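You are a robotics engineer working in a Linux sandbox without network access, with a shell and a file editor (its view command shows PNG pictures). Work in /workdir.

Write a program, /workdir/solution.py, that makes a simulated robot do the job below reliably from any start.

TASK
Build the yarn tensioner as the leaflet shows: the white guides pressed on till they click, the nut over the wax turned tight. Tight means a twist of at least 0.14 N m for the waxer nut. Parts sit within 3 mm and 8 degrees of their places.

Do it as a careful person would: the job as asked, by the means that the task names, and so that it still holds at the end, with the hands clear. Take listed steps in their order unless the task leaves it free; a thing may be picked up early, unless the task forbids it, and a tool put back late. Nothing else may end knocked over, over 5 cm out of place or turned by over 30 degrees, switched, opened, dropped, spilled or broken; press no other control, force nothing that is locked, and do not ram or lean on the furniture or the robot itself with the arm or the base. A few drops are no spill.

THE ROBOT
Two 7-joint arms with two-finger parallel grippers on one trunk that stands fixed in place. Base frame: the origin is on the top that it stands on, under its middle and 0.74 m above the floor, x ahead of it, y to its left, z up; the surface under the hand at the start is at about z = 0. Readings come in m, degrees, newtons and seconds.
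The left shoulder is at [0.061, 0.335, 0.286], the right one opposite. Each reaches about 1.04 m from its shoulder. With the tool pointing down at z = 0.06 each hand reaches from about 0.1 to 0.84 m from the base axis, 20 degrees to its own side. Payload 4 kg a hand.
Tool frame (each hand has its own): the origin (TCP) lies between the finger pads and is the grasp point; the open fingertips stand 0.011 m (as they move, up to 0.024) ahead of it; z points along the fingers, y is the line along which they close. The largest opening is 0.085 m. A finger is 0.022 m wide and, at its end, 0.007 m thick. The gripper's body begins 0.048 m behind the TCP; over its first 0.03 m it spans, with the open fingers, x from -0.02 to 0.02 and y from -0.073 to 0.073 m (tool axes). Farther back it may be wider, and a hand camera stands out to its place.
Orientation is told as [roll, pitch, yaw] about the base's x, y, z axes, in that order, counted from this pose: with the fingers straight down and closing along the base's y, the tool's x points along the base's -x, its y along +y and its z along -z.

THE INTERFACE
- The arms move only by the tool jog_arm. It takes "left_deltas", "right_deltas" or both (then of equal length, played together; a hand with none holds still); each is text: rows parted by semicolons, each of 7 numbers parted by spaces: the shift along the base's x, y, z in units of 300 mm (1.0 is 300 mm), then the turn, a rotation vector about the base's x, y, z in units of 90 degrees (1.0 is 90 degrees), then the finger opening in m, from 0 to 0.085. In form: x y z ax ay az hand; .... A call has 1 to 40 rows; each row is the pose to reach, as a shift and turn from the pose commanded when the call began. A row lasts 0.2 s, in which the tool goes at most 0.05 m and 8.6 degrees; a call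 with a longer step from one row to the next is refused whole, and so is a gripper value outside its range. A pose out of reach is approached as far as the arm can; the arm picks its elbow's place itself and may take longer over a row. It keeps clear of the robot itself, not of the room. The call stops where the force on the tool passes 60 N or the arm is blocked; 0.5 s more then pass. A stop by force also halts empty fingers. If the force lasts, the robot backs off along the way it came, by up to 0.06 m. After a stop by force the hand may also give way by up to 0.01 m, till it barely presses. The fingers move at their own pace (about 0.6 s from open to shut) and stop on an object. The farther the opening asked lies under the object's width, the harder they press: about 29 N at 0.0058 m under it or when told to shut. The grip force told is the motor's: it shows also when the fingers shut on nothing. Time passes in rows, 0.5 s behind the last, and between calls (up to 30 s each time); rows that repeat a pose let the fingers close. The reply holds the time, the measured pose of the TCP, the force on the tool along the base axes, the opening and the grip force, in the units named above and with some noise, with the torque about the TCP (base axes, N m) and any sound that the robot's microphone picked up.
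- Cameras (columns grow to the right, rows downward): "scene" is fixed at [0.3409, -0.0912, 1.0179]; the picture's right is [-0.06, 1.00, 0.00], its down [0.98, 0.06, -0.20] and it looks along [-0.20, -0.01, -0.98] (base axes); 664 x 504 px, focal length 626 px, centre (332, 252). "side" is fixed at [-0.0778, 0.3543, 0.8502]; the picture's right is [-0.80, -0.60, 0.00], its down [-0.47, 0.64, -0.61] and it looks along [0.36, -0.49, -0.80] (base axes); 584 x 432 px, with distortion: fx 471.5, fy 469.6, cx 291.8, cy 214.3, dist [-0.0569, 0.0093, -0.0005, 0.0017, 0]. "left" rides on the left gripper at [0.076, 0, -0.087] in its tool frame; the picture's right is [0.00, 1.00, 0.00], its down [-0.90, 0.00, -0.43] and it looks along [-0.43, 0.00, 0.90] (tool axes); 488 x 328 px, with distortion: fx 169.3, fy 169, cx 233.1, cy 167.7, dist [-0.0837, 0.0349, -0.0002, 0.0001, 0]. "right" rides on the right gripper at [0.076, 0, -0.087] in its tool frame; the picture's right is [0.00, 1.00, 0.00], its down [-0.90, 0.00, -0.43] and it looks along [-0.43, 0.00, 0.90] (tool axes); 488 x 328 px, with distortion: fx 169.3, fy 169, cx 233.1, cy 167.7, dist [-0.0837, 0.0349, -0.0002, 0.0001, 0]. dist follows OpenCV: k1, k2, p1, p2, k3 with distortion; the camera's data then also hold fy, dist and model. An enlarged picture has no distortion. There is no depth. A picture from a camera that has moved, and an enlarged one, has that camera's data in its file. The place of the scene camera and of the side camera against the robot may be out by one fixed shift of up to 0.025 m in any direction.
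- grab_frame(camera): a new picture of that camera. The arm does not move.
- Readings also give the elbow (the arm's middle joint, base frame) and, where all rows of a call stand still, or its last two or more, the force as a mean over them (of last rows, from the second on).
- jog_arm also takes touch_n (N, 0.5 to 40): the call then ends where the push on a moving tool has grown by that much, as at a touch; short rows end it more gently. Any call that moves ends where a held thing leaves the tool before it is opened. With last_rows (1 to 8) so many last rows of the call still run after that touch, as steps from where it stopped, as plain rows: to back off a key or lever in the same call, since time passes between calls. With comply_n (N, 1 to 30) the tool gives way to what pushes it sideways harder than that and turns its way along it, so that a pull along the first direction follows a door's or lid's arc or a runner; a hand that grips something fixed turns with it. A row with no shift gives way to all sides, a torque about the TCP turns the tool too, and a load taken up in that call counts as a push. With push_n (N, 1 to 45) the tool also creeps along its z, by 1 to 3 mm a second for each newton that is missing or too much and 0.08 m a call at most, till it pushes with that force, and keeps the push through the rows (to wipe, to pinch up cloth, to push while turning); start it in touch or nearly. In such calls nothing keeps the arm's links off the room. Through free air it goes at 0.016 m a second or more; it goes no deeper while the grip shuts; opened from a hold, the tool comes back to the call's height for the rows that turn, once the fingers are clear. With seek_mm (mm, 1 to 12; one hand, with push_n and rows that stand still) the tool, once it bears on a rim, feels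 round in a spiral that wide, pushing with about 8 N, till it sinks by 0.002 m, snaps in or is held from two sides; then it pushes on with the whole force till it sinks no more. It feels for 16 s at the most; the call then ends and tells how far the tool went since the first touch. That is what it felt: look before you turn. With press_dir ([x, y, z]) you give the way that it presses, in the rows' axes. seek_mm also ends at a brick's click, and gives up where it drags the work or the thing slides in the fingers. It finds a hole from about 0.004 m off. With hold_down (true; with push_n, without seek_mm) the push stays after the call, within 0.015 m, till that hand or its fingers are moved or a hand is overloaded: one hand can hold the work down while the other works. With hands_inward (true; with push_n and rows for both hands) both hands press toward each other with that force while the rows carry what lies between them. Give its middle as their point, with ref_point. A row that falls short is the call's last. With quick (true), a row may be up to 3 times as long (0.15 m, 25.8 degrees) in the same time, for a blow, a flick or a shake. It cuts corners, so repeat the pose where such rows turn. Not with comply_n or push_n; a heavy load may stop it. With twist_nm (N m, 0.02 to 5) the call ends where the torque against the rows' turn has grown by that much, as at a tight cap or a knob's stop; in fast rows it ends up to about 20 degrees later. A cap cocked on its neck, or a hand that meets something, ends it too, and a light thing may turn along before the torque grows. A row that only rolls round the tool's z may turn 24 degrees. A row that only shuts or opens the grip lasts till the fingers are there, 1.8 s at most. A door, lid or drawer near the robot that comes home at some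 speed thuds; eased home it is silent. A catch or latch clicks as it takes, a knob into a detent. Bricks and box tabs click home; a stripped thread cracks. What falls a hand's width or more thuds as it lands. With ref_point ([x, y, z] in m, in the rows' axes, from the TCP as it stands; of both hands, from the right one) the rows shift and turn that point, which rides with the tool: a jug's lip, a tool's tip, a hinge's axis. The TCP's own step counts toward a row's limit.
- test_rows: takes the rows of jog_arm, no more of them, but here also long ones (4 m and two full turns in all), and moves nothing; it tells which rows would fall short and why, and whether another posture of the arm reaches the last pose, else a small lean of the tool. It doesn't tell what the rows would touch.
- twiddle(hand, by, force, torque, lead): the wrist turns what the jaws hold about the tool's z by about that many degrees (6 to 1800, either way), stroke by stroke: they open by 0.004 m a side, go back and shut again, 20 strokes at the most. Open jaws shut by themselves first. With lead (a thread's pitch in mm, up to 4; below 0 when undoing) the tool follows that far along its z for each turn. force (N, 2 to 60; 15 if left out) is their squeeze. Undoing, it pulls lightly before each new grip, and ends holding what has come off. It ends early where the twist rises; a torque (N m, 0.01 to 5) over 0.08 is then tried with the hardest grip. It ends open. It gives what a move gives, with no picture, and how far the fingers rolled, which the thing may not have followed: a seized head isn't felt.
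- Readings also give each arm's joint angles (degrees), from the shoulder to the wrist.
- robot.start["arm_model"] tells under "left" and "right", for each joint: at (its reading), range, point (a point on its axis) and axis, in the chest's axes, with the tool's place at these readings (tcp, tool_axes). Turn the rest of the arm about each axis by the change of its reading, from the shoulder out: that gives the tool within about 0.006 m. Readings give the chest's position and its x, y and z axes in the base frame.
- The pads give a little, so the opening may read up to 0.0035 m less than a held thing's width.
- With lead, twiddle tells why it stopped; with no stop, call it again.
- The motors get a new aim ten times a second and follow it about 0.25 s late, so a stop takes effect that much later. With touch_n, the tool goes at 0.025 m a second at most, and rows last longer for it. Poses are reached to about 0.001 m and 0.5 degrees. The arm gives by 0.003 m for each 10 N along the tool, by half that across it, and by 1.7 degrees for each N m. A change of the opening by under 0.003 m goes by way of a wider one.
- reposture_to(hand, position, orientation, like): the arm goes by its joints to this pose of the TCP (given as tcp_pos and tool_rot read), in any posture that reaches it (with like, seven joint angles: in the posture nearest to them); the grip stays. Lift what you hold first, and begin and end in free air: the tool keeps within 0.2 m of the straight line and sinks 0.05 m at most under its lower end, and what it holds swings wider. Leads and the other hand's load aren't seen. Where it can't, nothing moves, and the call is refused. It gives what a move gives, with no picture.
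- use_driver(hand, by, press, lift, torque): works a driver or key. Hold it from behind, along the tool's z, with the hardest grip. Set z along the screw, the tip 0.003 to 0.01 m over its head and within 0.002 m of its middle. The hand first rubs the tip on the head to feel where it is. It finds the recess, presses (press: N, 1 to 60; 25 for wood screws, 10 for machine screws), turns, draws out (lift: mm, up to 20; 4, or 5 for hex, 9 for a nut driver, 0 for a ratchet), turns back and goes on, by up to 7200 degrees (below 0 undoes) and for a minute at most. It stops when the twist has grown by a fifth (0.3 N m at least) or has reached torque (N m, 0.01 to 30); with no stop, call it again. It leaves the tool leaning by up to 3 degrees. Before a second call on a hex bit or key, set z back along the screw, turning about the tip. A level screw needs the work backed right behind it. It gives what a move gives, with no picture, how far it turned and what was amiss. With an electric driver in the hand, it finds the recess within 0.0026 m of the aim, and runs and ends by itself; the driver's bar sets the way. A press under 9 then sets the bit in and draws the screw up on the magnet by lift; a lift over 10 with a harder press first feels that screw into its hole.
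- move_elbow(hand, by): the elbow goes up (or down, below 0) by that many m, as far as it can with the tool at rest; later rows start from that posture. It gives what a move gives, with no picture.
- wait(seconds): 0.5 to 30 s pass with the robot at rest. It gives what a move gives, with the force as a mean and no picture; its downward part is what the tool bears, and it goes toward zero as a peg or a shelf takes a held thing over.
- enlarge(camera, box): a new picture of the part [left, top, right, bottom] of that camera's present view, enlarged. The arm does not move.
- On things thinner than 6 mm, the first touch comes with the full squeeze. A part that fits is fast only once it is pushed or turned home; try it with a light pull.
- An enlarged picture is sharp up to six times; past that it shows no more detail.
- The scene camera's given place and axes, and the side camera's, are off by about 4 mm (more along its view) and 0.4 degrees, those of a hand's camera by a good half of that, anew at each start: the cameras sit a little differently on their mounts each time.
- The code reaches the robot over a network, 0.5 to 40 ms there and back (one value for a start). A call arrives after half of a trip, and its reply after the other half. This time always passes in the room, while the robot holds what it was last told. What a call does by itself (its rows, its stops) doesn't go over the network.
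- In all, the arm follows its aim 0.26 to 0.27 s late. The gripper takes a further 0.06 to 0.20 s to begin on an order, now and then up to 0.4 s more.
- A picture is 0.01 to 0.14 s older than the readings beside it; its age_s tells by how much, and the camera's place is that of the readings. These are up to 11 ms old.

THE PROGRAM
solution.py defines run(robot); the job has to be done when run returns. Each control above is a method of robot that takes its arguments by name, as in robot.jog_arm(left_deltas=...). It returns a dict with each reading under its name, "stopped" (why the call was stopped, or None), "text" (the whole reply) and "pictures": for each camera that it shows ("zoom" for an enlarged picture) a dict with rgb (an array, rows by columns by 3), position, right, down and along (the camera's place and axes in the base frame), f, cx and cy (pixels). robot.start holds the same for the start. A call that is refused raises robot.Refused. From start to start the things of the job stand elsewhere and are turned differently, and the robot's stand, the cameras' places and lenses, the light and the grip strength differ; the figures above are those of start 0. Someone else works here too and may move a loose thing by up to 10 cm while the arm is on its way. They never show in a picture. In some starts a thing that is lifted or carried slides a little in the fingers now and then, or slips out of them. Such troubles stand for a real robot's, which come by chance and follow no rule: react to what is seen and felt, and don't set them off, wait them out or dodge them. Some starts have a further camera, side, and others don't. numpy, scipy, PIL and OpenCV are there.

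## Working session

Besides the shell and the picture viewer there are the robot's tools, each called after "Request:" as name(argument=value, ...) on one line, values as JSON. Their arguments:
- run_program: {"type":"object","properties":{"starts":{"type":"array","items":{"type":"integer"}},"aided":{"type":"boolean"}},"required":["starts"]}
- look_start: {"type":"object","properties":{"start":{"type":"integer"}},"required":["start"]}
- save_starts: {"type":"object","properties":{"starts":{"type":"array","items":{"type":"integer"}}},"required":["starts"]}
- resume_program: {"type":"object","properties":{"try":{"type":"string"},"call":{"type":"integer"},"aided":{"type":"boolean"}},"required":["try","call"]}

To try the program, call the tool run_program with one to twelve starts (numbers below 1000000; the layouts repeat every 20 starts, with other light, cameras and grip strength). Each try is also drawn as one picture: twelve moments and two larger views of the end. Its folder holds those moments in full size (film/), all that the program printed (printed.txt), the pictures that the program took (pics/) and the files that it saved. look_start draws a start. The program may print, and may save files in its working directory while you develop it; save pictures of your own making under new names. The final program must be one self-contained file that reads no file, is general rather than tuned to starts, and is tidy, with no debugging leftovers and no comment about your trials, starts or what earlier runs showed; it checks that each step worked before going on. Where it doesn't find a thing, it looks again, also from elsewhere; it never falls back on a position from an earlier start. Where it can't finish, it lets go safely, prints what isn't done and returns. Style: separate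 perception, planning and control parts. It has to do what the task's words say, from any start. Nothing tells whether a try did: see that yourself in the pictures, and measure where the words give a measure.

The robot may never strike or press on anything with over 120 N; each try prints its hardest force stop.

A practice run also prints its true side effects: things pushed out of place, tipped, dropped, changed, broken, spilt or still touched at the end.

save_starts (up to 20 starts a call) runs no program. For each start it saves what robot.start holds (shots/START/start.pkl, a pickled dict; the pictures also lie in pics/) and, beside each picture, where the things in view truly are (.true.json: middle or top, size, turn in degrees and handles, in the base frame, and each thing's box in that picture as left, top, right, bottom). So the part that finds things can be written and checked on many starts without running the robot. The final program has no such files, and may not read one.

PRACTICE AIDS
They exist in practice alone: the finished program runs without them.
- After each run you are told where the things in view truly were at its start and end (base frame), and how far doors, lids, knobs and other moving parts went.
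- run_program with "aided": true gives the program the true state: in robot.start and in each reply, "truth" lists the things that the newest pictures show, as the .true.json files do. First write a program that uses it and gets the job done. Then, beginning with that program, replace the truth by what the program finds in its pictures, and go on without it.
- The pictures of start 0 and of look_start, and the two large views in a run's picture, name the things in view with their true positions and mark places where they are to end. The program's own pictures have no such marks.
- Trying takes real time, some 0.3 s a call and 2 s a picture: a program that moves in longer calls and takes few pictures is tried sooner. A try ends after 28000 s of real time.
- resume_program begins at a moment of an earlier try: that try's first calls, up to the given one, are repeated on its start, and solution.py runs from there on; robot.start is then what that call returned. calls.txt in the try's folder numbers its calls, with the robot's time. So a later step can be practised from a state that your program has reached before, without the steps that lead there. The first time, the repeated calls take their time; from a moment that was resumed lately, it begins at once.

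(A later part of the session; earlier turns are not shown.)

```bash
cd /workdir && sed -n 1,620p solution.py
```

```text
"""Builds the yarn tensioner of the leaflet with a two-armed robot.

The file has five parts: the geometry of the job, perception (pictures to poses), planning
(poses to collision-free motions), control (motions to robot calls) and the job itself.
Lengths are in m and angles in degrees, in the robot's base frame unless a name says otherwise.
"""
from collections import deque
from contextlib import suppress
from dataclasses import dataclass, field
from functools import cached_property, lru_cache
from itertools import chain, islice, product

import cv2
import numpy as np
from numpy.lib.stride_tricks import sliding_window_view
from scipy.linalg import block_diag
from scipy.sparse.csgraph import dijkstra
from scipy.spatial.transform import Rotation

# ======================================================================================
# Geometry
# ======================================================================================

MM = 0.001
UP = np.array([0.0, 0.0, 1.0])
TOOL_DOWN = np.diag([-1.0, 1.0, -1.0])
HANDS = ("left", "right")


def unit(v):
    v = np.asarray(v, float)
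    return v / np.maximum(np.linalg.norm(v, axis=-1, keepdims=True), 1e-12)


def turn(axis, degrees):
    """Rotation matrix (or a stack of them) about an axis."""
    return Rotation.from_rotvec(np.multiply.outer(np.radians(degrees), unit(axis))).as_matrix()


def turn_between(a, b):
    """The smallest rotation that takes direction a to direction b."""
    axis = np.cross(a, b)
    if np.linalg.norm(axis) < 1e-9:
        axis = frame_about(a)[:, 0]
    return turn(axis, angle_between(a, b))


def angle_between(a, b):
    return np.degrees(np.arccos(np.clip(np.sum(unit(a) * unit(b), axis=-1), -1, 1)))


def turn_size(a, b):
    """The angle of the rotation between two orientations."""
    return np.degrees(Rotation.from_matrix(a @ np.swapaxes(b, -1, -2)).magnitude())


def heading(degrees):
    a = np.radians(degrees)
    return np.stack([np.cos(a), np.sin(a), np.zeros_like(a)], axis=-1)


def frame_about(z, x_hint=None):
    """A right-handed frame with the given z axis and its x axis nearest to the hint."""
    z = unit(z)
    if x_hint is None:
        x_hint = np.eye(3)[np.argmin(np.abs(z))]
    y = unit(np.cross(z, x_hint))
    return np.column_stack([np.cross(y, z), y, z])


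@dataclass(frozen=True, eq=False)
class Pose:
    """A rigid placement: position p and rotation matrix R."""
    p: np.ndarray
    R: np.ndarray

    def __matmul__(self, other):
        return Pose(self.p + self.R @ other.p, self.R @ other.R)

    def inverse(self):
        return Pose(-self.R.T @ self.p, self.R.T)

    def apply(self, points):
        return np.asarray(points) @ self.R.T + self.p

    def local(self, points):
        return (np.asarray(points) - self.p) @ self.R

    def shifted(self, by):
        return Pose(self.p + by, self.R)

    @property
    def axis(self):
        return self.R[:, 2]


IDENTITY = Pose(np.zeros(3), np.eye(3))
FLIP = Pose(np.zeros(3), np.diag([1.0, -1.0, -1.0]))


def spun(degrees):
    """The pose that only turns about z."""
    return Pose(np.zeros(3), turn(UP, degrees))




class Block:
    """A box along its frame's axes, given by its x, y and z ranges in mm.

    crispness tells how much its edges count in a fit."""

    def __init__(self, x, y, z, crispness=1.0):
        self.crispness = crispness
        self.low, self.high = np.sort(np.array([x, y, z], float) * MM).T
        self.middle, self.half = (self.low + self.high) / 2, (self.high - self.low) / 2

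    def distance(self, points):
        out = np.abs(points - self.middle) - self.half
        return np.linalg.norm(np.maximum(out, 0), axis=-1) + np.minimum(out.max(axis=-1), 0)

    def hides(self, points, eye, grown=-0.1 * MM):
        """Whether the box, grown a little, stands between each point and the eye."""
        ray = eye - points + 1e-12
        a, b = (self.low - grown - points) / ray, (self.high + grown - points) / ray
        enter, leave = np.minimum(a, b).max(axis=-1), np.maximum(a, b).min(axis=-1)
        return (enter < leave) & (leave > 0) & (enter < 1) & (self.half.min() + grown > 0)

    def edges(self, eye, spacing):
        """Points on the box's edges, their directions and the length that each stands for."""
        for along in np.flatnonzero(self.half > 0):
            count = int(np.ceil(2 * self.half[along] / spacing))
            steps = (np.arange(count) + 0.5) / count * 2 - 1
            signs = [[0] if i == along or self.half[i] == 0 else [-1, 1] for i in range(3)]
            for corner in product(*signs):
                points = self.middle + self.half * (corner + np.outer(steps, np.eye(3)[along]))
                yield (points, np.tile(np.eye(3)[along], (count, 1)),
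                       self.crispness * 2 * self.half[along] / count)

    def skin(self, spacing):
        """Points that cover the box's surface."""
        lines = [np.linspace(a, b, int(np.ceil((b - a) / spacing)) + 1)
                 for a, b in zip(self.low, self.high)]
        points = np.stack(np.meshgrid(*lines), axis=-1).reshape(-1, 3)
        return points[self.distance(points) > -1e-9]


class Lathe:
    """A turned solid about an upright axis at x, from its (radius, height) outline in mm.

    The outline runs from the bottom's middle outward, up, and back in. Its corners show as lines
    in a picture, except for the plain ones, which show only against the background."""
    CELL = 0.2 * MM

    def __init__(self, outline, x=0.0, plain=()):
        self.outline, self.at = np.array(outline, float) * MM, np.array([x * MM, 0.0, 0.0])
        self.plain = plain
        self.radius = self.outline[:, 0].max()
        self.bottom, self.top = self.outline[:, 1].min(), self.outline[:, 1].max()
        cells = np.round((self.outline - [0, self.bottom]) / self.CELL).astype(np.int32)
        self.section = cv2.fillPoly(np.zeros(cells.max(axis=0)[::-1] + 2, np.uint8), [cells], 1)
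        self.section = cv2.erode(np.pad(self.section, ((1, 1), (0, 0))), np.ones((3, 3), np.uint8))

    def distance(self, points):
        """Distance from the cylinder that just holds the solid."""
        local = points - self.at
        side = np.hypot(local[..., 0], local[..., 1]) - self.radius
        end = np.maximum(local[..., 2] - self.top, self.bottom - local[..., 2])
        return np.hypot(np.maximum(side, 0), np.maximum(end, 0)) + np.minimum(
            np.maximum(side, end), 0)

    def hides(self, points, eye):
        """Whether the solid stands between each point and the eye."""
        middle = self.at + UP * (self.bottom + self.top) / 2
        size = np.hypot(self.radius, (self.top - self.bottom) / 2)
        ray, hidden = unit(eye - points), np.zeros(len(points), bool)
        nearest = np.sum((middle - points) * ray, axis=1)
        near = np.linalg.norm(points + ray * nearest[:, None] - middle, axis=1) < size
        steps = np.maximum(nearest[near, None] + np.arange(-size, size, 0.7 * MM), 0)
        x, y, z = np.moveaxis(points[near, None] - self.at + steps[..., None] * ray[near, None],
                              -1, 0)
        rows = np.clip((z - self.bottom) / self.CELL + 1.5, 0, self.section.shape[0] - 1)
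        columns = np.minimum(np.hypot(x, y) / self.CELL + 0.5, self.section.shape[1] - 1)
        hidden[near] = self.section[rows.astype(int), columns.astype(int)].any(axis=1)
        return hidden

    def edges(self, eye, spacing):
        """Points on the creases and on the silhouette, as for a block."""
        eye = eye - self.at
        off, bearing = max(np.hypot(*eye[:2]), 1e-6), np.degrees(np.arctan2(eye[1], eye[0]))
        runs = np.roll(self.outline, -1, axis=0) - self.outline
        normals = unit(runs[:, ::-1] * [1, -1])
        for i, (radius, z) in enumerate(self.outline):
            if radius == 0:
                continue
            count = 4 * int(np.ceil(np.pi * radius / spacing / 2))
            angles = (np.arange(count) + 0.5) * 360 / count
            facing = [n[0] * (off * np.cos(np.radians(angles)) - radius) + n[1] * (eye[2] - z) > 0
                      for n in (normals[i - 1], normals[i])]
            angles = bearing + angles[facing[0] ^ facing[1] if i in self.plain
                                      else facing[0] | facing[1]]
            yield (self.at + radius * heading(angles) + z * UP, heading(angles + 90),
                   2 * np.pi * radius / count)
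            grazing = normals[i, 0] * radius + normals[i, 1] * (z - eye[2])
            if abs(grazing) < normals[i, 0] * off:
                count = int(np.ceil(np.linalg.norm(runs[i]) / spacing))
                r, h = (self.outline[i] + np.outer(np.arange(count) + 0.5, runs[i] / count)).T
                for side in (-1, 1):
                    out = heading(bearing + side * np.degrees(
                        np.arccos(grazing / (normals[i, 0] * off))))
                    yield (self.at + np.outer(r, out) + np.outer(h, UP),
                           np.tile(unit(runs[i, 0] * out + runs[i, 1] * UP), (count, 1)),
                           np.linalg.norm(runs[i]) / count)


class Shape:
    """A rigid thing made of solids; spacing (mm) is how closely its edges are sampled."""

    def __init__(self, *solids, spacing):
        self.solids, self.spacing = solids, spacing * MM

    def distance(self, points):
        return np.min([solid.distance(points) for solid in self.solids], axis=0)

    def hides(self, points, eye):
        return np.any([solid.hides(points, eye) for solid in self.solids], axis=0)

    def edges(self, eye):
        """The edge points seen from the eye, their directions and their lengths as seen."""
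        pieces = [piece for solid in self.solids for piece in solid.edges(eye, self.spacing)]
        points, directions = (np.concatenate([piece[i] for piece in pieces]) for i in (0, 1))
        lengths = np.concatenate([np.full(len(piece[0]), piece[2]) for piece in pieces])
        lengths *= np.linalg.norm(np.cross(directions, unit(eye - points)), axis=1)
        seen = ~self.hides(points, eye)
        return points[seen], directions[seen], lengths[seen]


# ======================================================================================
# The things of the job
# ======================================================================================

@dataclass(frozen=True, eq=False)
class Kind:
    """A sort of part. Its frame lies in its middle, with z pointing up once it is in place.

    colour holds the mean and the spread of its lightness, redness and blueness against the bench;
    band is the stretch of its axis (mm) that is full width, for the pads to hold; mouth is the
    height (mm) at which its hole begins."""
    name: str
    outline: list
    colour: tuple
    band: tuple
    mouth: float
    reversible: bool = False
    plain: tuple = ()

    @cached_property
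    def body(self):
        return Lathe(self.outline, plain=self.plain)

    @cached_property
    def shape(self):
        return Shape(self.body, spacing=1.5 if self.body.radius > 15 * MM else 1.0)

    @cached_property
    def skin(self):
        """Points that cover the part's surface."""
        corners = self.body.outline
        section = np.concatenate([
            np.linspace(a, b, int(np.linalg.norm(b - a) / (4 * MM)) + 1, endpoint=False)
            for a, b in zip(corners, np.roll(corners, -1, axis=0))])
        around = heading(np.arange(0, 360, 15))
        return (section[:, :1, None] * around + section[:, 1:, None] * UP).reshape(-1, 3)

    @property
    def width(self):
        return 2 * self.body.radius


def ring(radius, height, bore, mouth, chamfer):
    """The outline of a ring that is alike at both ends."""
    h, lead = height / 2, mouth - bore
    half = [(bore, h - lead), (mouth, h), (radius - chamfer, h), (radius, h - chamfer)]
    return [(r, -z) for r, z in half] + half[::-1]


BRASS = ((-0.1, 0.17, -0.37), (0.35, 0.05, 0.11))
GUIDE = Kind("porcelain guide",
             [(3.3, -17), (4.2, -18), (8.8, -18), (9, -3), (7.3, -1.5), (6.7, 0.5), (7.3, 2.5),
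              (9, 4), (9, 14.5), (8.4, 16.5), (6.8, 17.7), (5, 18), (0, 18), (0, -3), (3.3, -3)],
             ((0.33, 0.02, -0.01), (0.2, 0.03, 0.035)), (-17, 14.5), -18,
             plain=(4, 5, 6, 7, 8, 9, 10, 11, 14))
CUP = Kind("brass cup",
           [(3.55, -3.9), (4.15, -5), (19.1, -5), (19.95, -3.9), (19.85, 5), (17.9, 5),
            (17.9, -2.3), (4.2, -2.3), (3.55, -3.1)], BRASS, (-4, 5), -5)
DISC = Kind("steel disc", [(r, -z) for r, z in CUP.outline[::-1]],
            ((0.23, 0.0, 0.04), (0.27, 0.035, 0.045)), (-5, 4), 2.3)
RED = Kind("red weight", ring(11, 15, 3.55, 4.4, 0.4),
           ((-0.2, 0.53, 0.0), (0.22, 0.12, 0.04)), (-7, 7), -7.5, reversible=True)
BLUE = Kind("blue weight", ring(11, 23, 3.55, 4.4, 0.4),
            ((-0.2, -0.15, 0.35), (0.22, 0.04, 0.07)), (-11, 11), -11.5, reversible=True)
WAX = Kind("wax roll", [(0, -9), (18.2, -9), (19, -8), (19, 8), (18.2, 9), (0, 9)],
           ((0.2, 0.09, -0.35), (0.25, 0.04, 0.07)), (-8, 8), -9, reversible=True)
COVER = Kind("wax cover", ring(17, 10, 6.75, 7.7, 0.45),
             ((-0.48, 0.01, 0.05), (0.15, 0.025, 0.03)), (-4.5, 4.5), -5, reversible=True)
NUT = Kind("waxer nut", [(3.45, -6.3), (4.3, -7.5), (8, -7.5), (8, -3), (12.95, -3), (12.95, 7.5),
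                         (4.3, 7.5), (3.45, 6.3)], BRASS, (-3, 7.5), -7.5)
KINDS = (GUIDE, DISC, CUP, RED, BLUE, WAX, COVER, NUT)
FASTENED = (GUIDE, NUT)
WAX_HOLE = Shape(*(Block((-half, half), (-half, half), (z, z))
                   for half, z in ((5.8, 9.0), (4.85, 8.0))), spacing=0.5)

# The bed's frame lies on the bench under its middle, with x toward the waxer; sizes in mm.
PLATE = 16.0
FAR_PIN, OUTER_POST, MIDDLE_POST, WAXER, NEAR_PIN = -121.05, -62.1, 3.0, 67.1, 122.1
PIN_TIP, POST_TIP, STUD_TIP = 35.0, 64.0, 61.5


def round_post(x, boss, tip):
    return (Lathe([(0, PLATE), (11, PLATE), (11, boss), (0, boss)], x),
            Lathe([(0, boss), (3, boss), (3, tip - 3), (1.2, tip), (0, tip)], x, plain=(1, 2)))


BED = Shape(Block((-139.6, 139.6), (-39.8, 39.8), (2, 13.6), 0.3),
            Block((-70.1, 10.1), (-35.7, -26.3), (16.3, 16.3), 2.0),
            *round_post(FAR_PIN, 20, PIN_TIP), *round_post(NEAR_PIN, 20, PIN_TIP),
            *round_post(OUTER_POST, 27, POST_TIP), *round_post(MIDDLE_POST, 27, POST_TIP),
            Lathe([(0, PLATE), (16, PLATE), (16, 26.8), (0, 26.8)], WAXER),
            Block((WAXER - 4.5, WAXER + 4.5), (-4.5, 4.5), (26.8, 53)),
            Lathe([(0, 53), (2.8, 53), (2.8, 60), (2, STUD_TIP), (0, STUD_TIP)], WAXER,
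                  plain=(1, 2)), spacing=3.0)
BED_PLATE = Block((-140, 140), (-40, 40), (0, PLATE))
BOARD = Block((-90, 90), (-125, 125), (0, 9))
BED_COLOUR = ((-0.32, -0.11, -0.01), (0.15, 0.04, 0.03))
BOARD_COLOUR = ((-0.09, -0.08, 0.12), (0.2, 0.03, 0.035))
PAPER_COLOUR = ((0.55, 0.02, 0.01), (0.2, 0.04, 0.04))


@dataclass(frozen=True, eq=False)
class Seat:
    """The place of a part on the bed: its middle, and the tip of the post it goes over (mm)."""
    kind: Kind
    where: str
    x: float
    height: float
    tip: float

    def __str__(self):
        return f"the {self.kind.name} on the {self.where}"

    @property
    def pose(self):
        return Pose(np.array([self.x, 0, self.height]) * MM, np.eye(3))

    @cached_property
    def solid(self):
        return Lathe([(r, z + self.height) for r, z in self.kind.outline], self.x, self.kind.plain)

    @property
    def travel(self):
        """How far the part goes down from where its hole meets the tip."""
        return (self.tip - self.height - self.kind.mouth) * MM


STEPS = (Seat(GUIDE, "pin by the outer post", FAR_PIN, 38.0, PIN_TIP),
         Seat(GUIDE, "pin by the waxer", NEAR_PIN, 38.0, PIN_TIP),
         Seat(DISC, "outer post", OUTER_POST, 24.7, POST_TIP),
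         Seat(DISC, "middle post", MIDDLE_POST, 24.7, POST_TIP),
         Seat(CUP, "outer post", OUTER_POST, 34.7, POST_TIP),
         Seat(CUP, "middle post", MIDDLE_POST, 34.7, POST_TIP),
         Seat(RED, "outer post", OUTER_POST, 39.9, POST_TIP),
         Seat(BLUE, "middle post", MIDDLE_POST, 43.9, POST_TIP),
         Seat(WAX, "square post", WAXER, 36.0, STUD_TIP),
         Seat(COVER, "square post", WAXER, 50.0, STUD_TIP),
         Seat(NUT, "waxer's stud", WAXER, 62.5, STUD_TIP))

# The leaflet's frame lies in the middle of its lower edge, with y away from the robot.
LEAFLET_HEM = Block((-210, 210), (0, 10), (0, 0))
LEAFLET_LEAN = Pose(np.zeros(3), turn([1, 0, 0], -28))
LEAFLET = Block((-215, 215), (0, 250), (0, 305))
WALLS = (Block((216, 999), (-999, 999), (0, 999)), Block((-999, 999), (-999, -630), (0, 999)),
         Block((-34, 999), (-999, 999), (740, 999)))
BENCH = Block((-999, 1999), (-1999, 1999), (-99, 0))
MAST = (Lathe([(0, 0), (52, 0), (52, 80), (0, 80)]), Block((-40, 72), (-32, 32), (70, 115)),
        Lathe([(0, 0), (30, 0), (30, 1100), (0, 1100)]))
ARM_FOOT = Lathe([(0, 0), (52, 0), (52, 335), (0, 335)])
ROOM_GAP = 10 * MM

HAND_BODY = (Block((-36, 36), (-38, 38), (-135, -80)), Block((30, 105), (-16, 16), (-125, -80)),
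             Block((0, 92), (-50, 50), (-162, -133)))
PALM = np.outer([-0.09, -0.13], UP)
OPEN = 0.085


def fingertip(opening):
    """How far the fingertips stand ahead of the TCP."""
    return np.interp(opening, [0.02, 0.04, 0.06, OPEN], [0.0239, 0.0224, 0.0187, 0.0109])


def finger_blocks(opening):
    """The pads, the fingers and their linkage in the tool frame."""
    gap, tip = opening / 2 / MM, fingertip(opening) / MM
    parts = [(11, gap, gap + 7.5, tip - 38, tip), (8, gap + 7, gap + 15, tip - 40, tip - 4),
             (20, gap, gap + 31, tip - 62, tip - 40), (20, 0, 58 + 0.36 * gap, -95, tip - 62)]
    return [Block((-x, x), (side * inner, side * outer), (back, front))
            for x, inner, outer, back, front in parts for side in (-1, 1)]


def clearance(obstacles, clouds, radii=0.0, enough=0.03):
    """How far each cloud of balls stays from the obstacles, told up to enough.

    Obstacles are (solid, pose, gap) triples; their gaps are counted as part of them."""
    middles = clouds.mean(axis=1)
    sizes = np.max(np.linalg.norm(clouds - middles[:, None], axis=2) + radii, axis=1)
    least = np.zeros(len(clouds)) + enough
    for solid, pose, gap in obstacles:
        near = solid.distance(pose.local(middles)) - sizes - gap < least
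        if near.any():
            distances = solid.distance(pose.local(clouds[near])) - radii - gap
            least[near] = np.minimum(least[near], distances.min(axis=1))
    return least


@dataclass(eq=False)
class Part:
    """A part at a pose; credibility tells, from 0 to about 1, how well pictures bore it out."""
    kind: Kind
    pose: Pose
    credibility: float = 0.0

    @property
    def skin(self):
        return self.pose.apply(self.kind.skin)

    @property
    def endwise(self):
        """For a part given in the tool frame: whether the pads bear on its ends."""
        return abs(self.pose.axis[1]) > 0.7

    @property
    def span(self):
        """For a part given in the tool frame: how wide it is between the pads."""
        return 2 * self.kind.body.top if self.endwise else self.kind.width

    def overlaps(self, other):
        core = self.pose.apply(0.6 * self.kind.skin)
        return other.kind.body.distance(other.pose.local(core)).min() < 0


@dataclass
class Scene:
    """What is known of the bench: where things lie, and which seats of the bed are filled."""
    feet: list
    leaflet: Pose = None
    bed: Pose = None
    boards: list = field(default_factory=list)
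    loose: list = field(default_factory=list)
    built: list = field(default_factory=list)
    failed_grasps: list = field(default_factory=list)

    def missing(self, kind):
        """How many parts of a kind are neither built in nor known to lie somewhere."""
        return (sum(seat.kind is kind for seat in STEPS)
                - sum(thing.kind is kind for thing in self.built + self.loose))

    def on_bench(self, points):
        """Whether points lie over the bench and clear of its back wall, as far as is known."""
        ahead, aside = (points[..., i] - self.leaflet.p[i] if self.leaflet else 0 for i in (0, 1))
        return (points[..., 0] > -0.04) & (ahead < 0.18) & (np.abs(aside) < 0.62)

    def slabs(self):
        return [(BOARD, pose) for pose in self.boards] + [(BED_PLATE, self.bed)] * bool(self.bed)

    def resting(self, kind, pose):
        """The pose raised or lowered till the part just touches the bench, a board or the bed."""
        skin = pose.apply(0.98 * kind.skin)
        ground = np.zeros(len(skin))
        for block, at in self.slabs():
            over = np.all(np.abs(at.local(skin)[:, :2]) < block.half[:2], axis=1)
            ground[over] = np.maximum(ground[over], block.high[2])
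        return pose.shifted(UP * np.max(ground - skin[:, 2]))

    def walls(self):
        """The leaflet, and the walls of the room, whose place it tells."""
        if not self.leaflet:
            return []
        return [(LEAFLET, self.leaflet @ LEAFLET_LEAN, ROOM_GAP),
                *((wall, IDENTITY.shifted(self.leaflet.p), ROOM_GAP) for wall in WALLS)]

    def room(self):
        """The obstacles that are large and never move."""
        return ([(solid, IDENTITY, ROOM_GAP) for solid in MAST]
                + [(ARM_FOOT, at, ROOM_GAP) for at in self.feet] + self.walls())

    def ground(self):
        return [(solid, pose, 1.3 * MM) for solid, pose in [(BENCH, IDENTITY)] + self.slabs()]

    def bed_shape(self, but=None):
        """The bed with what has been built on it."""
        return Shape(*BED.solids, *(seat.solid for seat in self.built if seat is not but),
                     spacing=BED.spacing / MM)

    def screens(self, but=None):
        """What may hide a part from a camera, as (shape, pose) pairs."""
        return [(self.bed_shape(but), self.bed)]

    def obstacles(self, but=None):
        posts = self.bed_shape().solids[2:] if self.bed else ()
        return (self.room() + self.ground() + [(solid, self.bed, 1.0 * MM) for solid in posts]
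                + [(part.kind.body, part.pose, 2.5 * MM) for part in self.loose if part is not but])


# ======================================================================================
# Perception
# ======================================================================================

def nudged(pose, twist):
    """The pose shifted by twist[:3] and turned about its own origin by twist[3:] (radians)."""
    return Pose(pose.p + twist[:3], Rotation.from_rotvec(twist[3:]).as_matrix() @ pose.R)


def twist_between(old, new):
    return np.concatenate([new.p - old.p, Rotation.from_matrix(new.R @ old.R.T).as_rotvec()])


def leeway(shift, rotation, R=np.eye(3)):
    """The information matrix of a pose known to so many mm and degrees along the axes R."""
    weights = 1 / np.concatenate([np.multiply(shift, MM * np.ones(3)),
                                  np.radians(rotation) * np.ones(3)]) ** 2
    axes = np.kron(np.eye(2), R)
    return axes @ np.diag(weights) @ axes.T


@dataclass
class Mount:
    """What is known of a hand camera: how it sits off its given place, in its own axes, and
    what colour and height the bench has in its pictures."""
    error: np.ndarray = field(default_factory=lambda: np.zeros(6))
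    information: np.ndarray = field(default_factory=lambda: leeway(2.0, 0.22))
    bench: np.ndarray = field(default_factory=lambda: np.zeros(3))
    level: float = None


def camera_pose(picture):
    axes = np.column_stack([picture[name] for name in ("right", "down", "along")])
    return Pose(np.array(picture["position"]), Rotation.from_matrix(axes).as_matrix())


class View:
    """One undistorted picture of a hand camera, with the pose of the hand that took it."""

    def __init__(self, picture, mount, tool, opening):
        self.rgb, self.mount, self.tool = picture["rgb"], mount, tool
        self.fingers = finger_blocks(opening)
        self.f, self.centre = picture["f"], np.array([picture["cx"], picture["cy"]]) - 0.5
        self.given = camera_pose(picture)
        self.tones = cv2.GaussianBlur(self.rgb.astype(np.float32) + 30, (0, 0), 0.7)

    @property
    def camera(self):
        return self.given @ nudged(Pose(np.zeros(3), np.eye(3)), self.mount.error)

    def project(self, points):
        local = self.camera.local(points)
        return self.centre + self.f * local[..., :2] / np.maximum(local[..., 2:], 1e-6)

    def pixel_size(self, points):
        """The length that a pixel spans at these points."""
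        return np.abs(self.camera.local(points)[..., 2]) / self.f

    def sees(self, points, border=2):
        """Whether the points lie in the picture and not behind the fingers."""
        pixels, size = self.project(points), np.array(self.rgb.shape[1::-1]) - 1
        seen = np.all((pixels > border) & (pixels < size - border), axis=-1)
        local, eye = self.tool.local(points[seen]), self.tool.local(self.camera.p)
        seen[seen] = ~np.any([block.hides(local, eye, 1.2 * MM) for block in self.fingers], axis=0)
        return seen

    def tones_at(self, pixels):
        """Colours, lifted a little off black, at a two-dimensional array of pixels."""
        return cv2.remap(self.tones, pixels.astype(np.float32), None, cv2.INTER_LINEAR,
                         borderMode=cv2.BORDER_REPLICATE)


class EdgeSearch:
    """The picture edges found across a shape's predicted edges, up to reach to either side."""
    STEP, FAINT, PLAIN = 0.5, 0.004, 0.025

    def __init__(self, view, shape, pose, reach, screens=()):
        camera = view.camera
        points, directions, lengths = shape.edges(pose.local(camera.p))
        points, directions = pose.apply(points), directions @ pose.R.T
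        seen = view.sees(points)
        for other, at in screens:
            seen[seen] = ~other.hides(at.local(points[seen]), at.local(camera.p))
        self.points, self.weights = points[seen], lengths[seen] / shape.spacing
        if not seen.any():
            return
        local = camera.local(self.points)
        sheet = np.cross(local, directions[seen] @ camera.R)
        sheet /= np.maximum(np.linalg.norm(sheet[:, :2], axis=1, keepdims=True), 1e-12)
        self.pixel = local[:, 2] / view.f
        self.by_pose = np.hstack([sheet @ camera.R.T,
                                  np.cross(self.points - pose.p, sheet @ camera.R.T)])
        self.by_mount = -np.hstack([sheet, np.cross(local, sheet)])
        self.pixels, self.across = view.project(self.points), sheet[:, :2]
        self._find_edges(view, reach / self.pixel.min() + 3)

    def _find_edges(self, view, span):
        steps = np.arange(-span, span, self.STEP)
        line = self.pixels[:, None] + steps[:, None] * self.across[:, None]
        along = self.across[:, None, ::-1] * [-1, 1]
        before, on, after = (view.tones_at(line + 1.2 * k * along) for k in (-1, 0, 1))
        slope = np.gradient(before + on + after, axis=1) / (3 * self.STEP)
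        slope, skew = (np.sqrt(np.mean(g ** 2, axis=2)) for g in (slope, (after - before) / 2.4))
        left, middle, right = slope[:, :-2], slope[:, 1:-1], slope[:, 2:]
        strength = np.maximum((slope - 1.5 * skew) / on.mean(axis=2) - self.FAINT, 0)[:, 1:-1]
        peak = (middle > left) & (middle >= right)
        self.strength = peak * strength / (strength + self.PLAIN)
        nudge = peak * 0.5 * (left - right) / np.minimum(left - 2 * middle + right, -1e-9)
```

```bash
cd /workdir && sed -n 620,1150p solution.py
```

```text
        nudge = peak * 0.5 * (left - right) / np.minimum(left - 2 * middle + right, -1e-9)
        self.offsets = (steps[1:-1] + self.STEP * nudge) * self.pixel[:, None]

    def pull(self, moved, blur):
        """Each point's remaining offset to the edges near it, its support, and its spread."""
        blur = np.hypot(blur, 0.5 * self.pixel)
        gaps = self.offsets - moved[:, None]
        votes = self.strength * np.exp(-0.5 * (gaps / blur[:, None]) ** 2)
        total = votes.sum(axis=1)
        return (votes * gaps).sum(axis=1) / (total + 1e-9), total / (total + 0.15), blur


@dataclass
class Fit:
    """A pose fitted to pictures; score tells how much of the shape's outline they show."""
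    pose: Pose
    score: float


def fit_edges(shape, pose, views, known, blurs=(1.5, 0.7, 0.3), screens=(), calibrate=False):
    """Moves the shape from pose till its edges lie on those of the pictures.

    known is the information matrix of the first pose; blurs (mm) tell how far off an edge is
    looked for in each pass; screens are (shape, pose) pairs that hide things behind them. With
    calibrate, the mounts of the cameras are fitted as well."""
    mounts = list({id(v.mount): v.mount for v in views}.values()) if calibrate else []
    first, errors = pose, [mount.error for mount in mounts]
    prior = block_diag(known, *(mount.information for mount in mounts))
    for blur in np.array(blurs) * MM:
        searches = [(v, EdgeSearch(v, shape, pose, 3 * blur, screens)) for v in views]
        searches = [(s, np.hstack([s.by_pose, *(s.by_mount * (m is v.mount) for m in mounts)]))
                    for v, s in searches if len(s.points)]
        if not searches:
            return Fit(first, 0.0)
        drift = np.concatenate([twist_between(first, pose),
                                *(m.error - e for m, e in zip(mounts, errors))])
        step = np.zeros(len(prior))
        for narrowing in np.geomspace(1, 0.6, 8):
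            information, gradient, found = prior.copy(), -prior @ (drift + step), 0.0
            for search, slopes in searches:
                gaps, support, spread = search.pull(slopes @ step, blur * narrowing)
                weights = search.weights * support / (2 * spread) ** 2
                information += slopes.T @ (weights[:, None] * slopes)
                gradient += slopes.T @ (weights * gaps)
                found += search.weights @ support
            step += 1.4 * np.linalg.solve(information, gradient)
        pose = nudged(pose, step[:6])
        for i, mount in enumerate(mounts, 1):
            mount.error = mount.error + step[6 * i:6 * i + 6]
    spread = np.linalg.inv(information)
    for i, mount in enumerate(mounts, 1):
        mount.information = np.linalg.inv(spread[6 * i:6 * i + 6, 6 * i:6 * i + 6])
    return Fit(pose, found / sum(s.weights.sum() for s, _ in searches))


HOLE_SHADE = 0.12


def colour_of(tones):
    """Lightness, redness and blueness, as logarithms."""
    red, green, blue = np.moveaxis(np.log(np.maximum(tones, 1.0)), -1, 0)
    return np.stack([(red + green + blue) / 3, red - green, blue - green], axis=-1)


def likeness(colours, reference):
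    """From 0 to 1, how well colours suit a (mean, spread) pair."""
    mean, spread = np.array(reference, np.float32)
    return 1 / (1 + (np.sum(((colours - mean) / spread) ** 2, axis=-1) / 6) ** 2)


def learn_bench_colour(views):
    """Takes the commonest colour in these pictures of one camera for the bench's."""
    views[0].mount.bench = np.median(
        np.concatenate([colour_of(v.tones[::4, ::4]).reshape(-1, 3) for v in views]), axis=0)


def ridges(image, half):
    """What remains of an image where straight lines, 2 * half cells long, fit under it."""
    ends = np.round(half * heading(np.arange(0, 180, 10))[:, :2]).astype(int)
    lines = [cv2.line(np.zeros((2 * half + 1,) * 2, np.uint8), half + end, half - end, 1)
             for end in ends]
    return np.max([cv2.morphologyEx(image, cv2.MORPH_OPEN, line) for line in lines], axis=0)


class Map:
    """Pictures laid flat on a level plane over the bench; rows run along y, columns along x."""
    CORNER, CELL, SIZE = np.array([-0.08, -0.8]), 2 * MM, (420, 800)

    def __init__(self, views, height, scene):
        self.height = height
        self.bench = scene.on_bench(self.CORNER + self.CELL * np.indices(self.SIZE).T)
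        self.layers = [self._lay_flat(view) for view in views]
        self.weight = sum(weight for _, weight in self.layers)

    def _lay_flat(self, view):
        camera = view.camera
        lens = np.array([[view.f, 0, view.centre[0]], [0, view.f, view.centre[1]], [0, 0, 1]])
        rows, columns = np.mgrid[:view.rgb.shape[0]:4, :view.rgb.shape[1]:4] + 1.5
        rays = unit(np.dstack([columns, rows, np.ones_like(rows)]) @ np.linalg.inv(lens).T
                    @ camera.R.T)
        quality = view.sees(camera.p + 0.3 * rays) * np.maximum(-rays[..., 2] - 0.4, 0) ** 2
        quality = cv2.resize(cv2.erode(quality.astype(np.float32), None), view.rgb.shape[1::-1])
        warp = lens @ camera.R.T @ np.column_stack([
            [self.CELL, 0, 0], [0, self.CELL, 0], [*self.CORNER, self.height] - camera.p])
        fine = max(self.CELL * view.f / camera.p[2] / 3, 0.3)
        colours = colour_of(cv2.GaussianBlur(view.tones, (0, 0), fine)) - view.mount.bench
        colours, weight = (cv2.warpPerspective(image.astype(np.float32), warp, self.SIZE,
                                               flags=cv2.INTER_LINEAR | cv2.WARP_INVERSE_MAP)
                           for image in (colours, quality))
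        return (colours * (weight[..., None] > 0)).astype(np.float16), weight * self.bench

    def place(self, cell):
        return np.array([*(self.CORNER + self.CELL * np.asarray(cell)), self.height])

    def mean(self, measure):
        """A measure of the colours, averaged over the pictures that show each place."""
        total = sum(measure(colours.astype(np.float32)) * weight for colours, weight in self.layers)
        return total / (self.weight + 1e-4)

    def rectangles(self, block, colour, count, yaws=range(0, 180, 3)):
        """The poses at which the block's footprint best fills a patch of that colour."""
        seen = (self.weight > 1e-3).astype(np.float32)
        image = cv2.resize(np.dstack([seen * self.mean(lambda c: likeness(c, colour)), seen]),
                           None, fx=0.5, fy=0.5, interpolation=cv2.INTER_AREA)
        inner = np.round(block.half[:2] / self.CELL / 2).astype(int) * 2 + 1
        found, side = [], 460
        for yaw in yaws:
            R = turn(UP, yaw)[:2, :2]
            warp = np.column_stack([R, np.array(image.shape[1::-1]) / 2 - R @ [side / 2, side / 2]])
            turned = cv2.warpAffine(image, warp, (side, side),
                                    flags=cv2.INTER_LINEAR | cv2.WARP_INVERSE_MAP)
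            inside, whole = (cv2.boxFilter(turned, -1, tuple(map(int, size)), normalize=False)
                             for size in (inner, inner + 8))
            score = (inside[..., 0] / (0.7 * inside[..., 1] + 0.3 * inner.prod())
                     - (whole - inside)[..., 0] / ((whole - inside)[..., 1] + 20))
            for _ in range(count):
                _, best, _, cell = cv2.minMaxLoc(score)
                middle = self.place(2 * warp @ [*cell, 1] + 0.5) * [1, 1, 0]
                found.append((best, Pose(middle, turn(UP, yaw))))
                cv2.ellipse(score, cell, tuple(map(int, inner)), 0, 0, 360, -1, -1)
        chosen = []
        for score, pose in sorted(found, key=lambda item: -item[0]):
            if score > 0.2 and all(np.any(np.abs(other.local(pose.p)[:2]) > 1.8 * block.half[:2])
                                   for other in chosen):
                chosen.append(pose)
        return [pose.shifted(-pose.R @ (block.middle * [1, 1, 0])) for pose in chosen[:count]]

    def spots(self):
        """The places where something stands out from its surroundings, as a blob or by detail."""
        places = []
        for size, cap, blur, least in ((35, 0.4, 3, 0.07), (9, 0.15, 4, 0.013)):
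            def contrast(colours):
                coded = np.clip(128 + colours * [110, 220, 220], 0, 255).astype(np.uint8)
                apart = cv2.absdiff(coded, cv2.medianBlur(coded, size)).astype(np.float32) / 110
                return np.clip(np.linalg.norm(apart, axis=2) - 0.02, 0, cap)

            salience = cv2.GaussianBlur(self.mean(contrast), (0, 0), blur)
            salience -= 0.8 * ridges(salience, 20)
            peaks = (salience >= cv2.dilate(salience, np.ones((11, 11)))) & (salience > least)
            for cell in np.argwhere(peaks)[np.argsort(-salience[peaks])]:
                place = self.place(cell[::-1])
                if all(np.linalg.norm(place - other) > 10 * MM for other in places):
                    places.append(place)
        return places


def best_views(views, point, count):
    """The pictures that show a place whole and most sharply."""
    around = point + 0.028 * heading(np.arange(0, 360, 45))
    cost = [v.pixel_size(point) / max(unit(v.camera.p - point)[2], 0.1)
            / (v.sees(around).mean() + 1e-3) ** 4 for v in views]
    return [views[i] for i in np.argsort(cost)[:count] if views[i].sees(point[None])[0]]


class Patch:
    """The edges round a point, as a camera aimed at that point would show them."""
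    PIXEL, HALF, REACH, BINS = 0.9 * MM, 48, 17, 8

    def __init__(self, view, point):
        self.eye, self.point = view.camera.p, point
        self.R = frame_about(point - self.eye)
        across = np.arange(-self.HALF, self.HALF + 1) * self.PIXEL
        places = point + np.dstack(np.meshgrid(across, across)) @ self.R[:, :2].T
        fine = max(0.4 * self.PIXEL / view.pixel_size(point), 0.3)
        tones = cv2.remap(cv2.GaussianBlur(view.tones, (0, 0), fine),
                          view.project(places).astype(np.float32), None, cv2.INTER_LINEAR,
                          borderMode=cv2.BORDER_REPLICATE)
        self.colours = colour_of(tones) - view.mount.bench
        down, right = np.gradient(np.log(tones), axis=(0, 1))
        slopes = np.array([np.sqrt(np.mean((c * right + s * down) ** 2, axis=2))
                           for c, s, _ in heading(np.arange(self.BINS) * 180 / self.BINS)])
        slopes = np.maximum(slopes - 1.2 * np.roll(slopes, self.BINS // 2, axis=0) - 0.008, 0)
        edges = (view.sees(places) * slopes / (slopes + 0.04)).astype(np.float32)
        self.windows = sliding_window_view(edges, (2 * self.REACH + 1,) * 2, axis=(1, 2))

    @classmethod
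    @lru_cache(maxsize=None)
    def templates(cls, kind):
        """The kind's outline for all directions of its axis, in the patch's axes and pixels."""
        axes, outlines, eye = [], [], np.array([0, 0, -0.3])
        for slant in np.arange(0, 91 if kind.reversible else 181, 10):
            R = turn([0, 1, 0], 180 - slant)
            points, directions, lengths = kind.shape.edges(R.T @ eye)
            picks = np.searchsorted(np.cumsum(lengths), np.linspace(0, 0.99 * lengths.sum(), 100))
            points, directions = points[picks] @ R.T, directions[picks] @ R.T
            points = points / (1 - points[:, 2:] / eye[2]) / cls.PIXEL
            count = int(32 * np.sin(np.radians(slant))) + 1
            for spin in turn(UP, np.arange(count) * 360 / count):
                x, y, _ = (directions @ spin.T).T
                bins = np.round(np.arctan2(x, -y) / np.pi * cls.BINS).astype(int) % cls.BINS
                x, y, _ = np.round(points @ spin.T).astype(int).T + cls.HALF - cls.REACH
                axes.append(spin @ R[:, 2])
                outlines.append((bins, y, x))
        return np.array(axes), outlines

    def suits(self, kind):
        """Whether enough of the patch's middle has the kind's colour."""
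        middle = slice(self.HALF - 14, self.HALF + 15)
        return np.mean(likeness(self.colours[middle, middle], kind.colour) > 0.5) > 0.1

    def match(self, kind):
        """For each direction of the kind's axis: the axis, the best place and its score."""
        axes, outlines = self.templates(kind)
        scores = np.array([self.windows[outline].mean(axis=0) for outline in outlines])
        best = scores.reshape(len(scores), -1).argmax(axis=1)
        shifts = np.column_stack(np.unravel_index(best, scores.shape[1:])[::-1]) - self.REACH
        axes = axes @ self.R.T
        if kind.reversible:
            axes *= np.where(axes[:, 2:] < 0, -1, 1)
        return axes, self.point + self.PIXEL * shifts @ self.R[:, :2].T, scores.max(axis=(1, 2))


def colour_match(part, views):
    """From 0 to 1, how much of the part's surface has the kind's colour in the pictures."""
    kind, pose, shares = part.kind, part.pose, []
    for view in views:
        skin = kind.skin[::3][~kind.shape.hides(kind.skin[::3], pose.local(view.camera.p))]
        points = pose.apply(0.85 * skin)
        points = points[view.sees(points)]
        if len(points):
            colours = colour_of(view.tones_at(view.project(points)[None])) - view.mount.bench
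            shares.append(likeness(colours, kind.colour).mean())
    return np.mean(shares) if shares else 0.0


def hole_at_foot(pose, views):
    """Above zero if the pictures show a guide's hole at its foot, below zero if at its head."""
    evidence, circle = 0.0, heading(np.arange(0, 360, 30))
    for view, end in product(views, (-1, 1)):
        middle = pose.p + end * GUIDE.body.top * pose.axis
        facing = end * pose.axis @ unit(view.camera.p - middle)
        if facing > 0.25 and view.sees(middle[None])[0]:
            rings = middle + np.multiply.outer([1.7 * MM, 5.8 * MM], circle @ pose.R.T)
            inner, outer = np.median(colour_of(view.tones_at(view.project(rings)))[..., 0], axis=1)
            evidence -= end * facing * np.clip((outer - inner) / HOLE_SHADE - 1, -1, 1)
    return evidence


def squared(pose, views):
    """The wax roll's pose, spun till its x axis runs along a side of its square hole."""
    fits = [fit_edges(WAX_HOLE, pose @ spun(spin), views, leeway(0.5, (0.5, 0.5, 8), pose.R),
                      (0.6, 0.3, 0.2)) for spin in range(-45, 45, 15)]
    best = max(fits, key=lambda fit: fit.score)
    return Pose(pose.p, frame_about(pose.axis, best.pose.R[:, 0]))


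def fit_either_way(kind, pose, views, known, blurs, screens):
    """Fits a part as it is posed and, where that changes its outline, upside down."""
    ends = (IDENTITY, FLIP) if kind in (DISC, CUP, NUT) else (IDENTITY,)
    return max((fit_edges(kind.shape, pose @ end, views, known, blurs, screens) for end in ends),
               key=lambda fit: fit.score)


def fit_loose(kind, pose, views, screens):
    """Fits a part that rests on something; a nearly upright or level axis is taken to be so."""
    known = leeway((5, 5, 2), 0.2 if pose.axis[2] == 1 else 10)
    fit = fit_either_way(kind, pose, views, known, (1.6, 0.8, 0.45), screens)
    axis, slack = fit.pose.axis, 6.0
    if abs(axis[2]) > np.cos(np.radians(7)):
        axis, slack = np.sign(axis[2]) * UP, 0.2
    elif abs(axis[2]) < np.sin(np.radians(6)):
        axis, slack = unit(axis * [1, 1, 0]), (0.2, 5, 0.2)
    if kind.reversible and axis[2] < 0 or kind is GUIDE and hole_at_foot(fit.pose, views) < -0.2:
        axis = -axis
    pose = Pose(fit.pose.p, frame_about(axis, UP if abs(axis[2]) < 0.9 else None))
    known = leeway(2.0, slack, pose.R[:, [1, 0, 2]])
    return fit_edges(kind.shape, pose, views, known, (0.7, 0.35), screens)


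def plausibility(part, scene):
    """About 1 for a part that can lie loose like that; less if it would float, sink or topple."""
    if any(part.overlaps(Part(seat.kind, scene.bed @ seat.pose)) for seat in scene.built):
        return 0.0
    solids = [(solid, pose, 0.0) for solid, pose, _ in scene.obstacles(but=part)]
    gaps = clearance(solids, part.skin[:, None])
    bearing = part.skin[gaps < gaps.min() + 2.5 * MM] - part.pose.p
    overhang = (bearing @ heading(np.arange(0, 360, 20)).T).min(axis=0).max()
    on_bed = BED_PLATE.distance(scene.bed.local(part.pose.p * [1, 1, 0])) < 1 * MM
    return (np.interp(abs(gaps.min()), [4 * MM, 20 * MM], [1, 0.5])
            * np.interp(overhang, [2 * MM, 6 * MM], [1, 0.8]) * (0.85 if on_bed else 1)
            * np.interp(part.pose.axis[2], [-0.3, -0.2, 0.99, 0.995], [0.9, 1, 1, 1.08]))


def recognise(kind, patch, views, scene):
    """Parts of this kind at the poses that the patch suggests, each with its credibility."""
    axes, places, scores = patch.match(kind)
    upright = np.argmin(angle_between(axes, UP))
    tries = [(UP, places[upright])] if scores[upright] > max(0.55 * scores.max(), 0.12) else []
    for i in np.argsort(-scores):
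        if len(tries) == 4 or scores[i] < max(0.8 * scores.max(), 0.15):
            break
        if all(angle_between(axes[i], axis) > (8 if axis is UP else 22) for axis, _ in tries):
            tries.append((axes[i], places[i]))
    screens = scene.screens() if BED_PLATE.distance(scene.bed.local(patch.point)) < 0.03 else ()
    for axis, place in tries:
        pose, ray = Pose(place, frame_about(axis)), place - patch.eye
        for _ in range(2):
            pose = pose.shifted(ray * (scene.resting(kind, pose).p - pose.p)[2] / ray[2])
        fit = fit_loose(kind, pose, views, screens)
        part = Part(kind, fit.pose)
        part.credibility = (fit.score * (0.6 + 0.4 * colour_match(part, views))
                            * plausibility(part, scene))
        yield part


def examine(point, views, scene, kinds, patch_count=1, view_count=3):
    """The likeliest part of these kinds near a point, or None if nothing suggests one."""
    views = best_views(views, point, view_count)
    patches = [Patch(view, point) for view in views]
    found = [part for kind in kinds if any(patch.suits(kind) for patch in patches)
             for patch in patches[:patch_count] for part in recognise(kind, patch, views, scene)]
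    return max(found, key=lambda part: part.credibility, default=None)


def find_parts(views, scene):
    """Adds the missing parts that these pictures show to the scene; returns doubtful places."""
    kinds, guesses = [kind for kind in KINDS if scene.missing(kind) > 0], []
    for spot in Map(views, 12 * MM, scene).spots():
        taken = scene.obstacles() + [(part.kind.body, part.pose, 8 * MM)
                                     for part in guesses if part.credibility > 0.5]
        if clearance(taken, spot[None, None] + UP * 7 * MM)[0] > 0:
            part = examine(spot, views, scene, kinds)
            guesses += [part] if part else []
    doubtful = []
    for part in sorted(guesses, key=lambda guess: -guess.credibility):
        if any(part.overlaps(other) for other in scene.loose):
            continue
        if part.credibility > 0.3 and scene.missing(part.kind) > 0:
            scene.loose.append(part)
        elif all(np.linalg.norm(part.pose.p - place) > 0.02 for place in doubtful):
            doubtful.append(part.pose.p)
    return doubtful


def flat(shift, sink, rotation):
    """The leeway of something that lies flat: mm across, mm in height, degrees about upright."""
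    return leeway((shift, shift, sink), (0.2, 0.2, rotation))


def margin_contrast(leaflet, views):
    """How much lighter than their surroundings the leaflet's lower, left and right margins are."""
    page, half, run = leaflet @ LEAFLET_LEAN, LEAFLET_HEM.half[0], np.linspace(0.05, 0.95, 20)
    contrasts = []
    for start, way, outward in (((-half, 0, 0), (2 * half, 0, 0), (0, 0, -1)),
                                ((-half, 0, 0), (0, 0, 0.12), (-1, 0, 0)),
                                ((half, 0, 0), (0, 0, 0.12), (1, 0, 0))):
        pairs = page.apply(start + np.outer(run, way) + np.multiply.outer(
            [[-4 * MM], [8 * MM]], outward))
        steps = [0.0]
        for view in views:
            seen = pairs[:, view.sees(pairs).all(axis=0)]
            if seen.size:
                inner, outer = colour_of(view.tones_at(view.project(seen)))[..., 0]
                steps.extend(np.clip(inner - outer, -0.3, 0.3))
        contrasts.append(np.mean(steps))
    return sum(contrasts)


def find_leaflet(views, scene):
    """The leaflet's pose, from the white lines that may be its lower margin, or None."""
    hems = Map(views, 0.0, scene).rectangles(LEAFLET_HEM, PAPER_COLOUR, 5, range(-110, -69))
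    poses = [hem.shifted(hem.R @ [across, back, 0]) for hem in hems
             for across, back in product(np.arange(-0.06, 0.061, 0.005), (-0.002, 0.002))]
    contrasts = [margin_contrast(pose, views) for pose in poses]
    return poses[np.argmax(contrasts)] if max(contrasts, default=0) > 0.4 else None


def find_boards(views, scene):
    return [fit_edges(Shape(BOARD, spacing=8), pose, best_views(views, pose.p, 6),
                      flat(6, 0.1, 2), (4, 2, 1)).pose
            for pose in Map(views, 9 * MM, scene).rectangles(BOARD, BOARD_COLOUR, 2)]


def find_bed(views, scene):
    """The bed's pose from no knowledge of it, or None."""
    fits = [fit_edges(scene.bed_shape(), pose @ spun(way), best_views(views, pose.p, 4),
                      flat(8, 0.5, 3), (4, 2, 1))
            for pose in Map(views, PLATE * MM, scene).rectangles(BED_PLATE, BED_COLOUR, 4)
            for way in (0, 180)]
    best = max(fits, key=lambda fit: fit.score, default=None)
    return best.pose if best and best.score > 0.35 else None


def fit_bed(views, scene, screens=(), calibrate=False):
    """Measures the bed near where it was last seen, looking wider if it is not quite there.

    Its height is hard to see from one side, so it is held near what the calibration gave."""
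    shape, level, fits = scene.bed_shape(), views[0].mount.level, []
    last, sink = scene.bed, 1.5
    if level is not None:
        last, sink = last.shifted(UP * (level - last.p[2])), 0.3
    for shift, blurs in ((2, (1.2, 0.6, 0.3)), (10, (4, 2.2, 1.2, 0.6, 0.3))):
        if calibrate and shift < 10:
            continue
        fits.append(fit_edges(shape, last, views, flat(shift, sink, shift / 2), blurs, screens,
                              calibrate))
        if fits[-1].score > 0.55:
            break
    return max(fits, key=lambda fit: fit.score)


def fit_again(part, view, scene):
    """The part's pose as one more picture shows it, or None if it is no longer there."""
    fit = fit_edges(part.kind.shape, part.pose, [view], leeway((1.5, 1.5, 0.8), 0.3),
                    (1.6, 0.8, 0.35), scene.screens())
    near = np.linalg.norm(fit.pose.p - part.pose.p) < 5 * MM
    return fit.pose if near and fit.score > 0.4 else None


def between_pads(load):
    """A part in the tool frame as the closing pads leave it: in their middle and along them."""
    pose = load.pose
    axis = pose.axis * ([0, 1, 0] if load.endwise else [1, 0, 1])
    return Part(load.kind, Pose(pose.p * [1, 0, 1], turn_between(pose.axis, axis) @ pose.R))


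def fit_held(load, view):
    """Measures a part in the fingers; load has its last known pose in the tool frame.

    The pads let it float a little sideways. If it is not found so, it is looked for as having
    slid or swung between them."""
    kind, pose, (ahead, sideways, _) = load.kind, view.tool @ load.pose, view.tool.R.T

    def fit_from(start, slide, swing):
        axes = frame_about(view.tool.axis if load.endwise else start.axis, sideways)
        known = leeway((1.0, slide, 2 * slide), (swing, 0.5, 0.5), axes)
        return fit_edges(kind.shape, start, [view], known, (1.2, 0.6, 0.3))

    best = max((fit_from(pose.shifted(sideways * (y - load.pose.p[1])), 0.7, 2.0)
                for y in (-1.6 * MM, 0.0, 1.6 * MM)), key=lambda fit: fit.score)
    if best.score < 0.53:
        fits = [fit_from(Pose(best.pose.p + ahead * across * MM - UP * down * MM,
                              turn(sideways, swing) @ pose.R), 2.0, 8.0)
                for across, down, swing in product((-4, 0, 4), (-3, 2, 7), (-15, 0, 15))]
        best = max([best] + [fit for fit in fits if fit.score > max(best.score + 0.08, 0.45)],
                   key=lambda fit: fit.score)
    pose = squared(best.pose, [view]) if kind is WAX else best.pose
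    return Part(kind, view.tool.inverse() @ pose, best.score)


def find_on_post(seat, views, scene):
    """The seat's part if it sits on its post, at any height and either way up, else None."""
    screens, found = scene.screens(but=seat), []
    for rise in np.arange(0, seat.travel + 2 * MM, 4 * MM):
        fit = fit_either_way(seat.kind, (scene.bed @ seat.pose).shifted(UP * rise), views,
                             leeway((0.5, 0.5, 2.5), (1.5, 1.5, 0.5)), (1.2, 0.6, 0.35), screens)
        part = Part(seat.kind, fit.pose)
        part.credibility = fit.score * (0.6 + 0.4 * colour_match(part, views)) * (
            1.0 if rise else 1.1)
        found.append(part)
    best = max(found, key=lambda part: part.credibility)
    return best if best.credibility > 0.4 else None


# ======================================================================================
# Planning
# ======================================================================================

ROW_TURN, TRAVEL_STEP, CARRY_STEP = 7.5, 0.04, 0.025
YAW_STEP, LONGEST_STROKE = 15, 10
PITCHES = (0, 12, -12, 22, -22, 32, -32, 45, -45, 60, -60, 75, 90, 105, 120, -120, 135, -135,
           148, -148, 158, -158, 180)
LET_GO_PLAY = 9 * MM
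HOVER, LIFT, SIGHTING = 0.055, 0.05, 0.04
ROUTE_GAPS = (14 * MM, 7 * MM, 3 * MM)
LINK_RADIUS, KEEP_OUT, HINDRANCE_SIZE = 45 * MM, 18 * MM, 30 * MM
LEVER = np.repeat([1, 0.1], 3)  # weighs a shift against a turn
STEEPEST_TILT, STRAIGHT_WRIST = 66, 25
SLACK = 2 * MM
LEAST_MARGINS = np.array([10, 5, 10, 2, 10, 4, 25])
EASY_MARGINS = np.array([30, 25, 30, 10, 30, 20, 70])


class Kinematics:
    """One arm as a ball shoulder, a hinged elbow and a ball wrist; all methods take stacks."""

    def __init__(self, model, chest):
        placed, points, axes = Pose(np.array(chest, float), np.eye(3)), [], []
        for point, axis, reading in zip(model["point"], model["axis"], model["at"]):
            points.append(placed.apply(point))
            axes.append(placed.R @ axis)
            R = turn(axis, -reading)
            placed = placed @ Pose(point - R @ point, R)
        heights = [points[1][2], points[3][2], points[5][2], placed.apply(model["tcp"])[2]]
        self.upper, self.fore, self.hand = np.diff(heights)
        self.shoulder = np.array([*points[0][:2], heights[0]])
        self.sign = np.sign([axis[1] + axis[2] for axis in axes])
        self.limits = np.array(model["range"], float)
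        self.limits[4] = -90, 90  # Beyond this, inverse() turns the wrist over.
        self.flange = placed.R @ np.array(model["tool_axes"]).T

    @staticmethod
    def _chain(angles):
        R = np.eye(3)
        for i, angle in enumerate(angles):
            R = R @ turn([0, 1, 0] if i % 2 else UP, angle)
        return R

    def forward(self, joints):
        """Elbow, wrist, tool position and tool rotation for rows of joint angles."""
        a = (np.atleast_2d(joints) * self.sign).T
        elbow = self.shoulder + self.upper * self._chain(a[:2])[:, :, 2]
        wrist = elbow + self.fore * self._chain(a[:4])[:, :, 2]
        R = self._chain(a)
        return elbow, wrist, wrist + self.hand * R[:, :, 2], R @ self.flange

    def inverse(self, p, R, swivel=0.0):
        """Joint angles with the elbow up, swung out by swivel; NaN where out of reach."""
        p, R = np.reshape(p, (-1, 3)), np.reshape(R, (-1, 3, 3))
        span = p - self.hand * R[:, :, 2] - self.shoulder
        length, along = np.linalg.norm(span, axis=1), unit(span)
```

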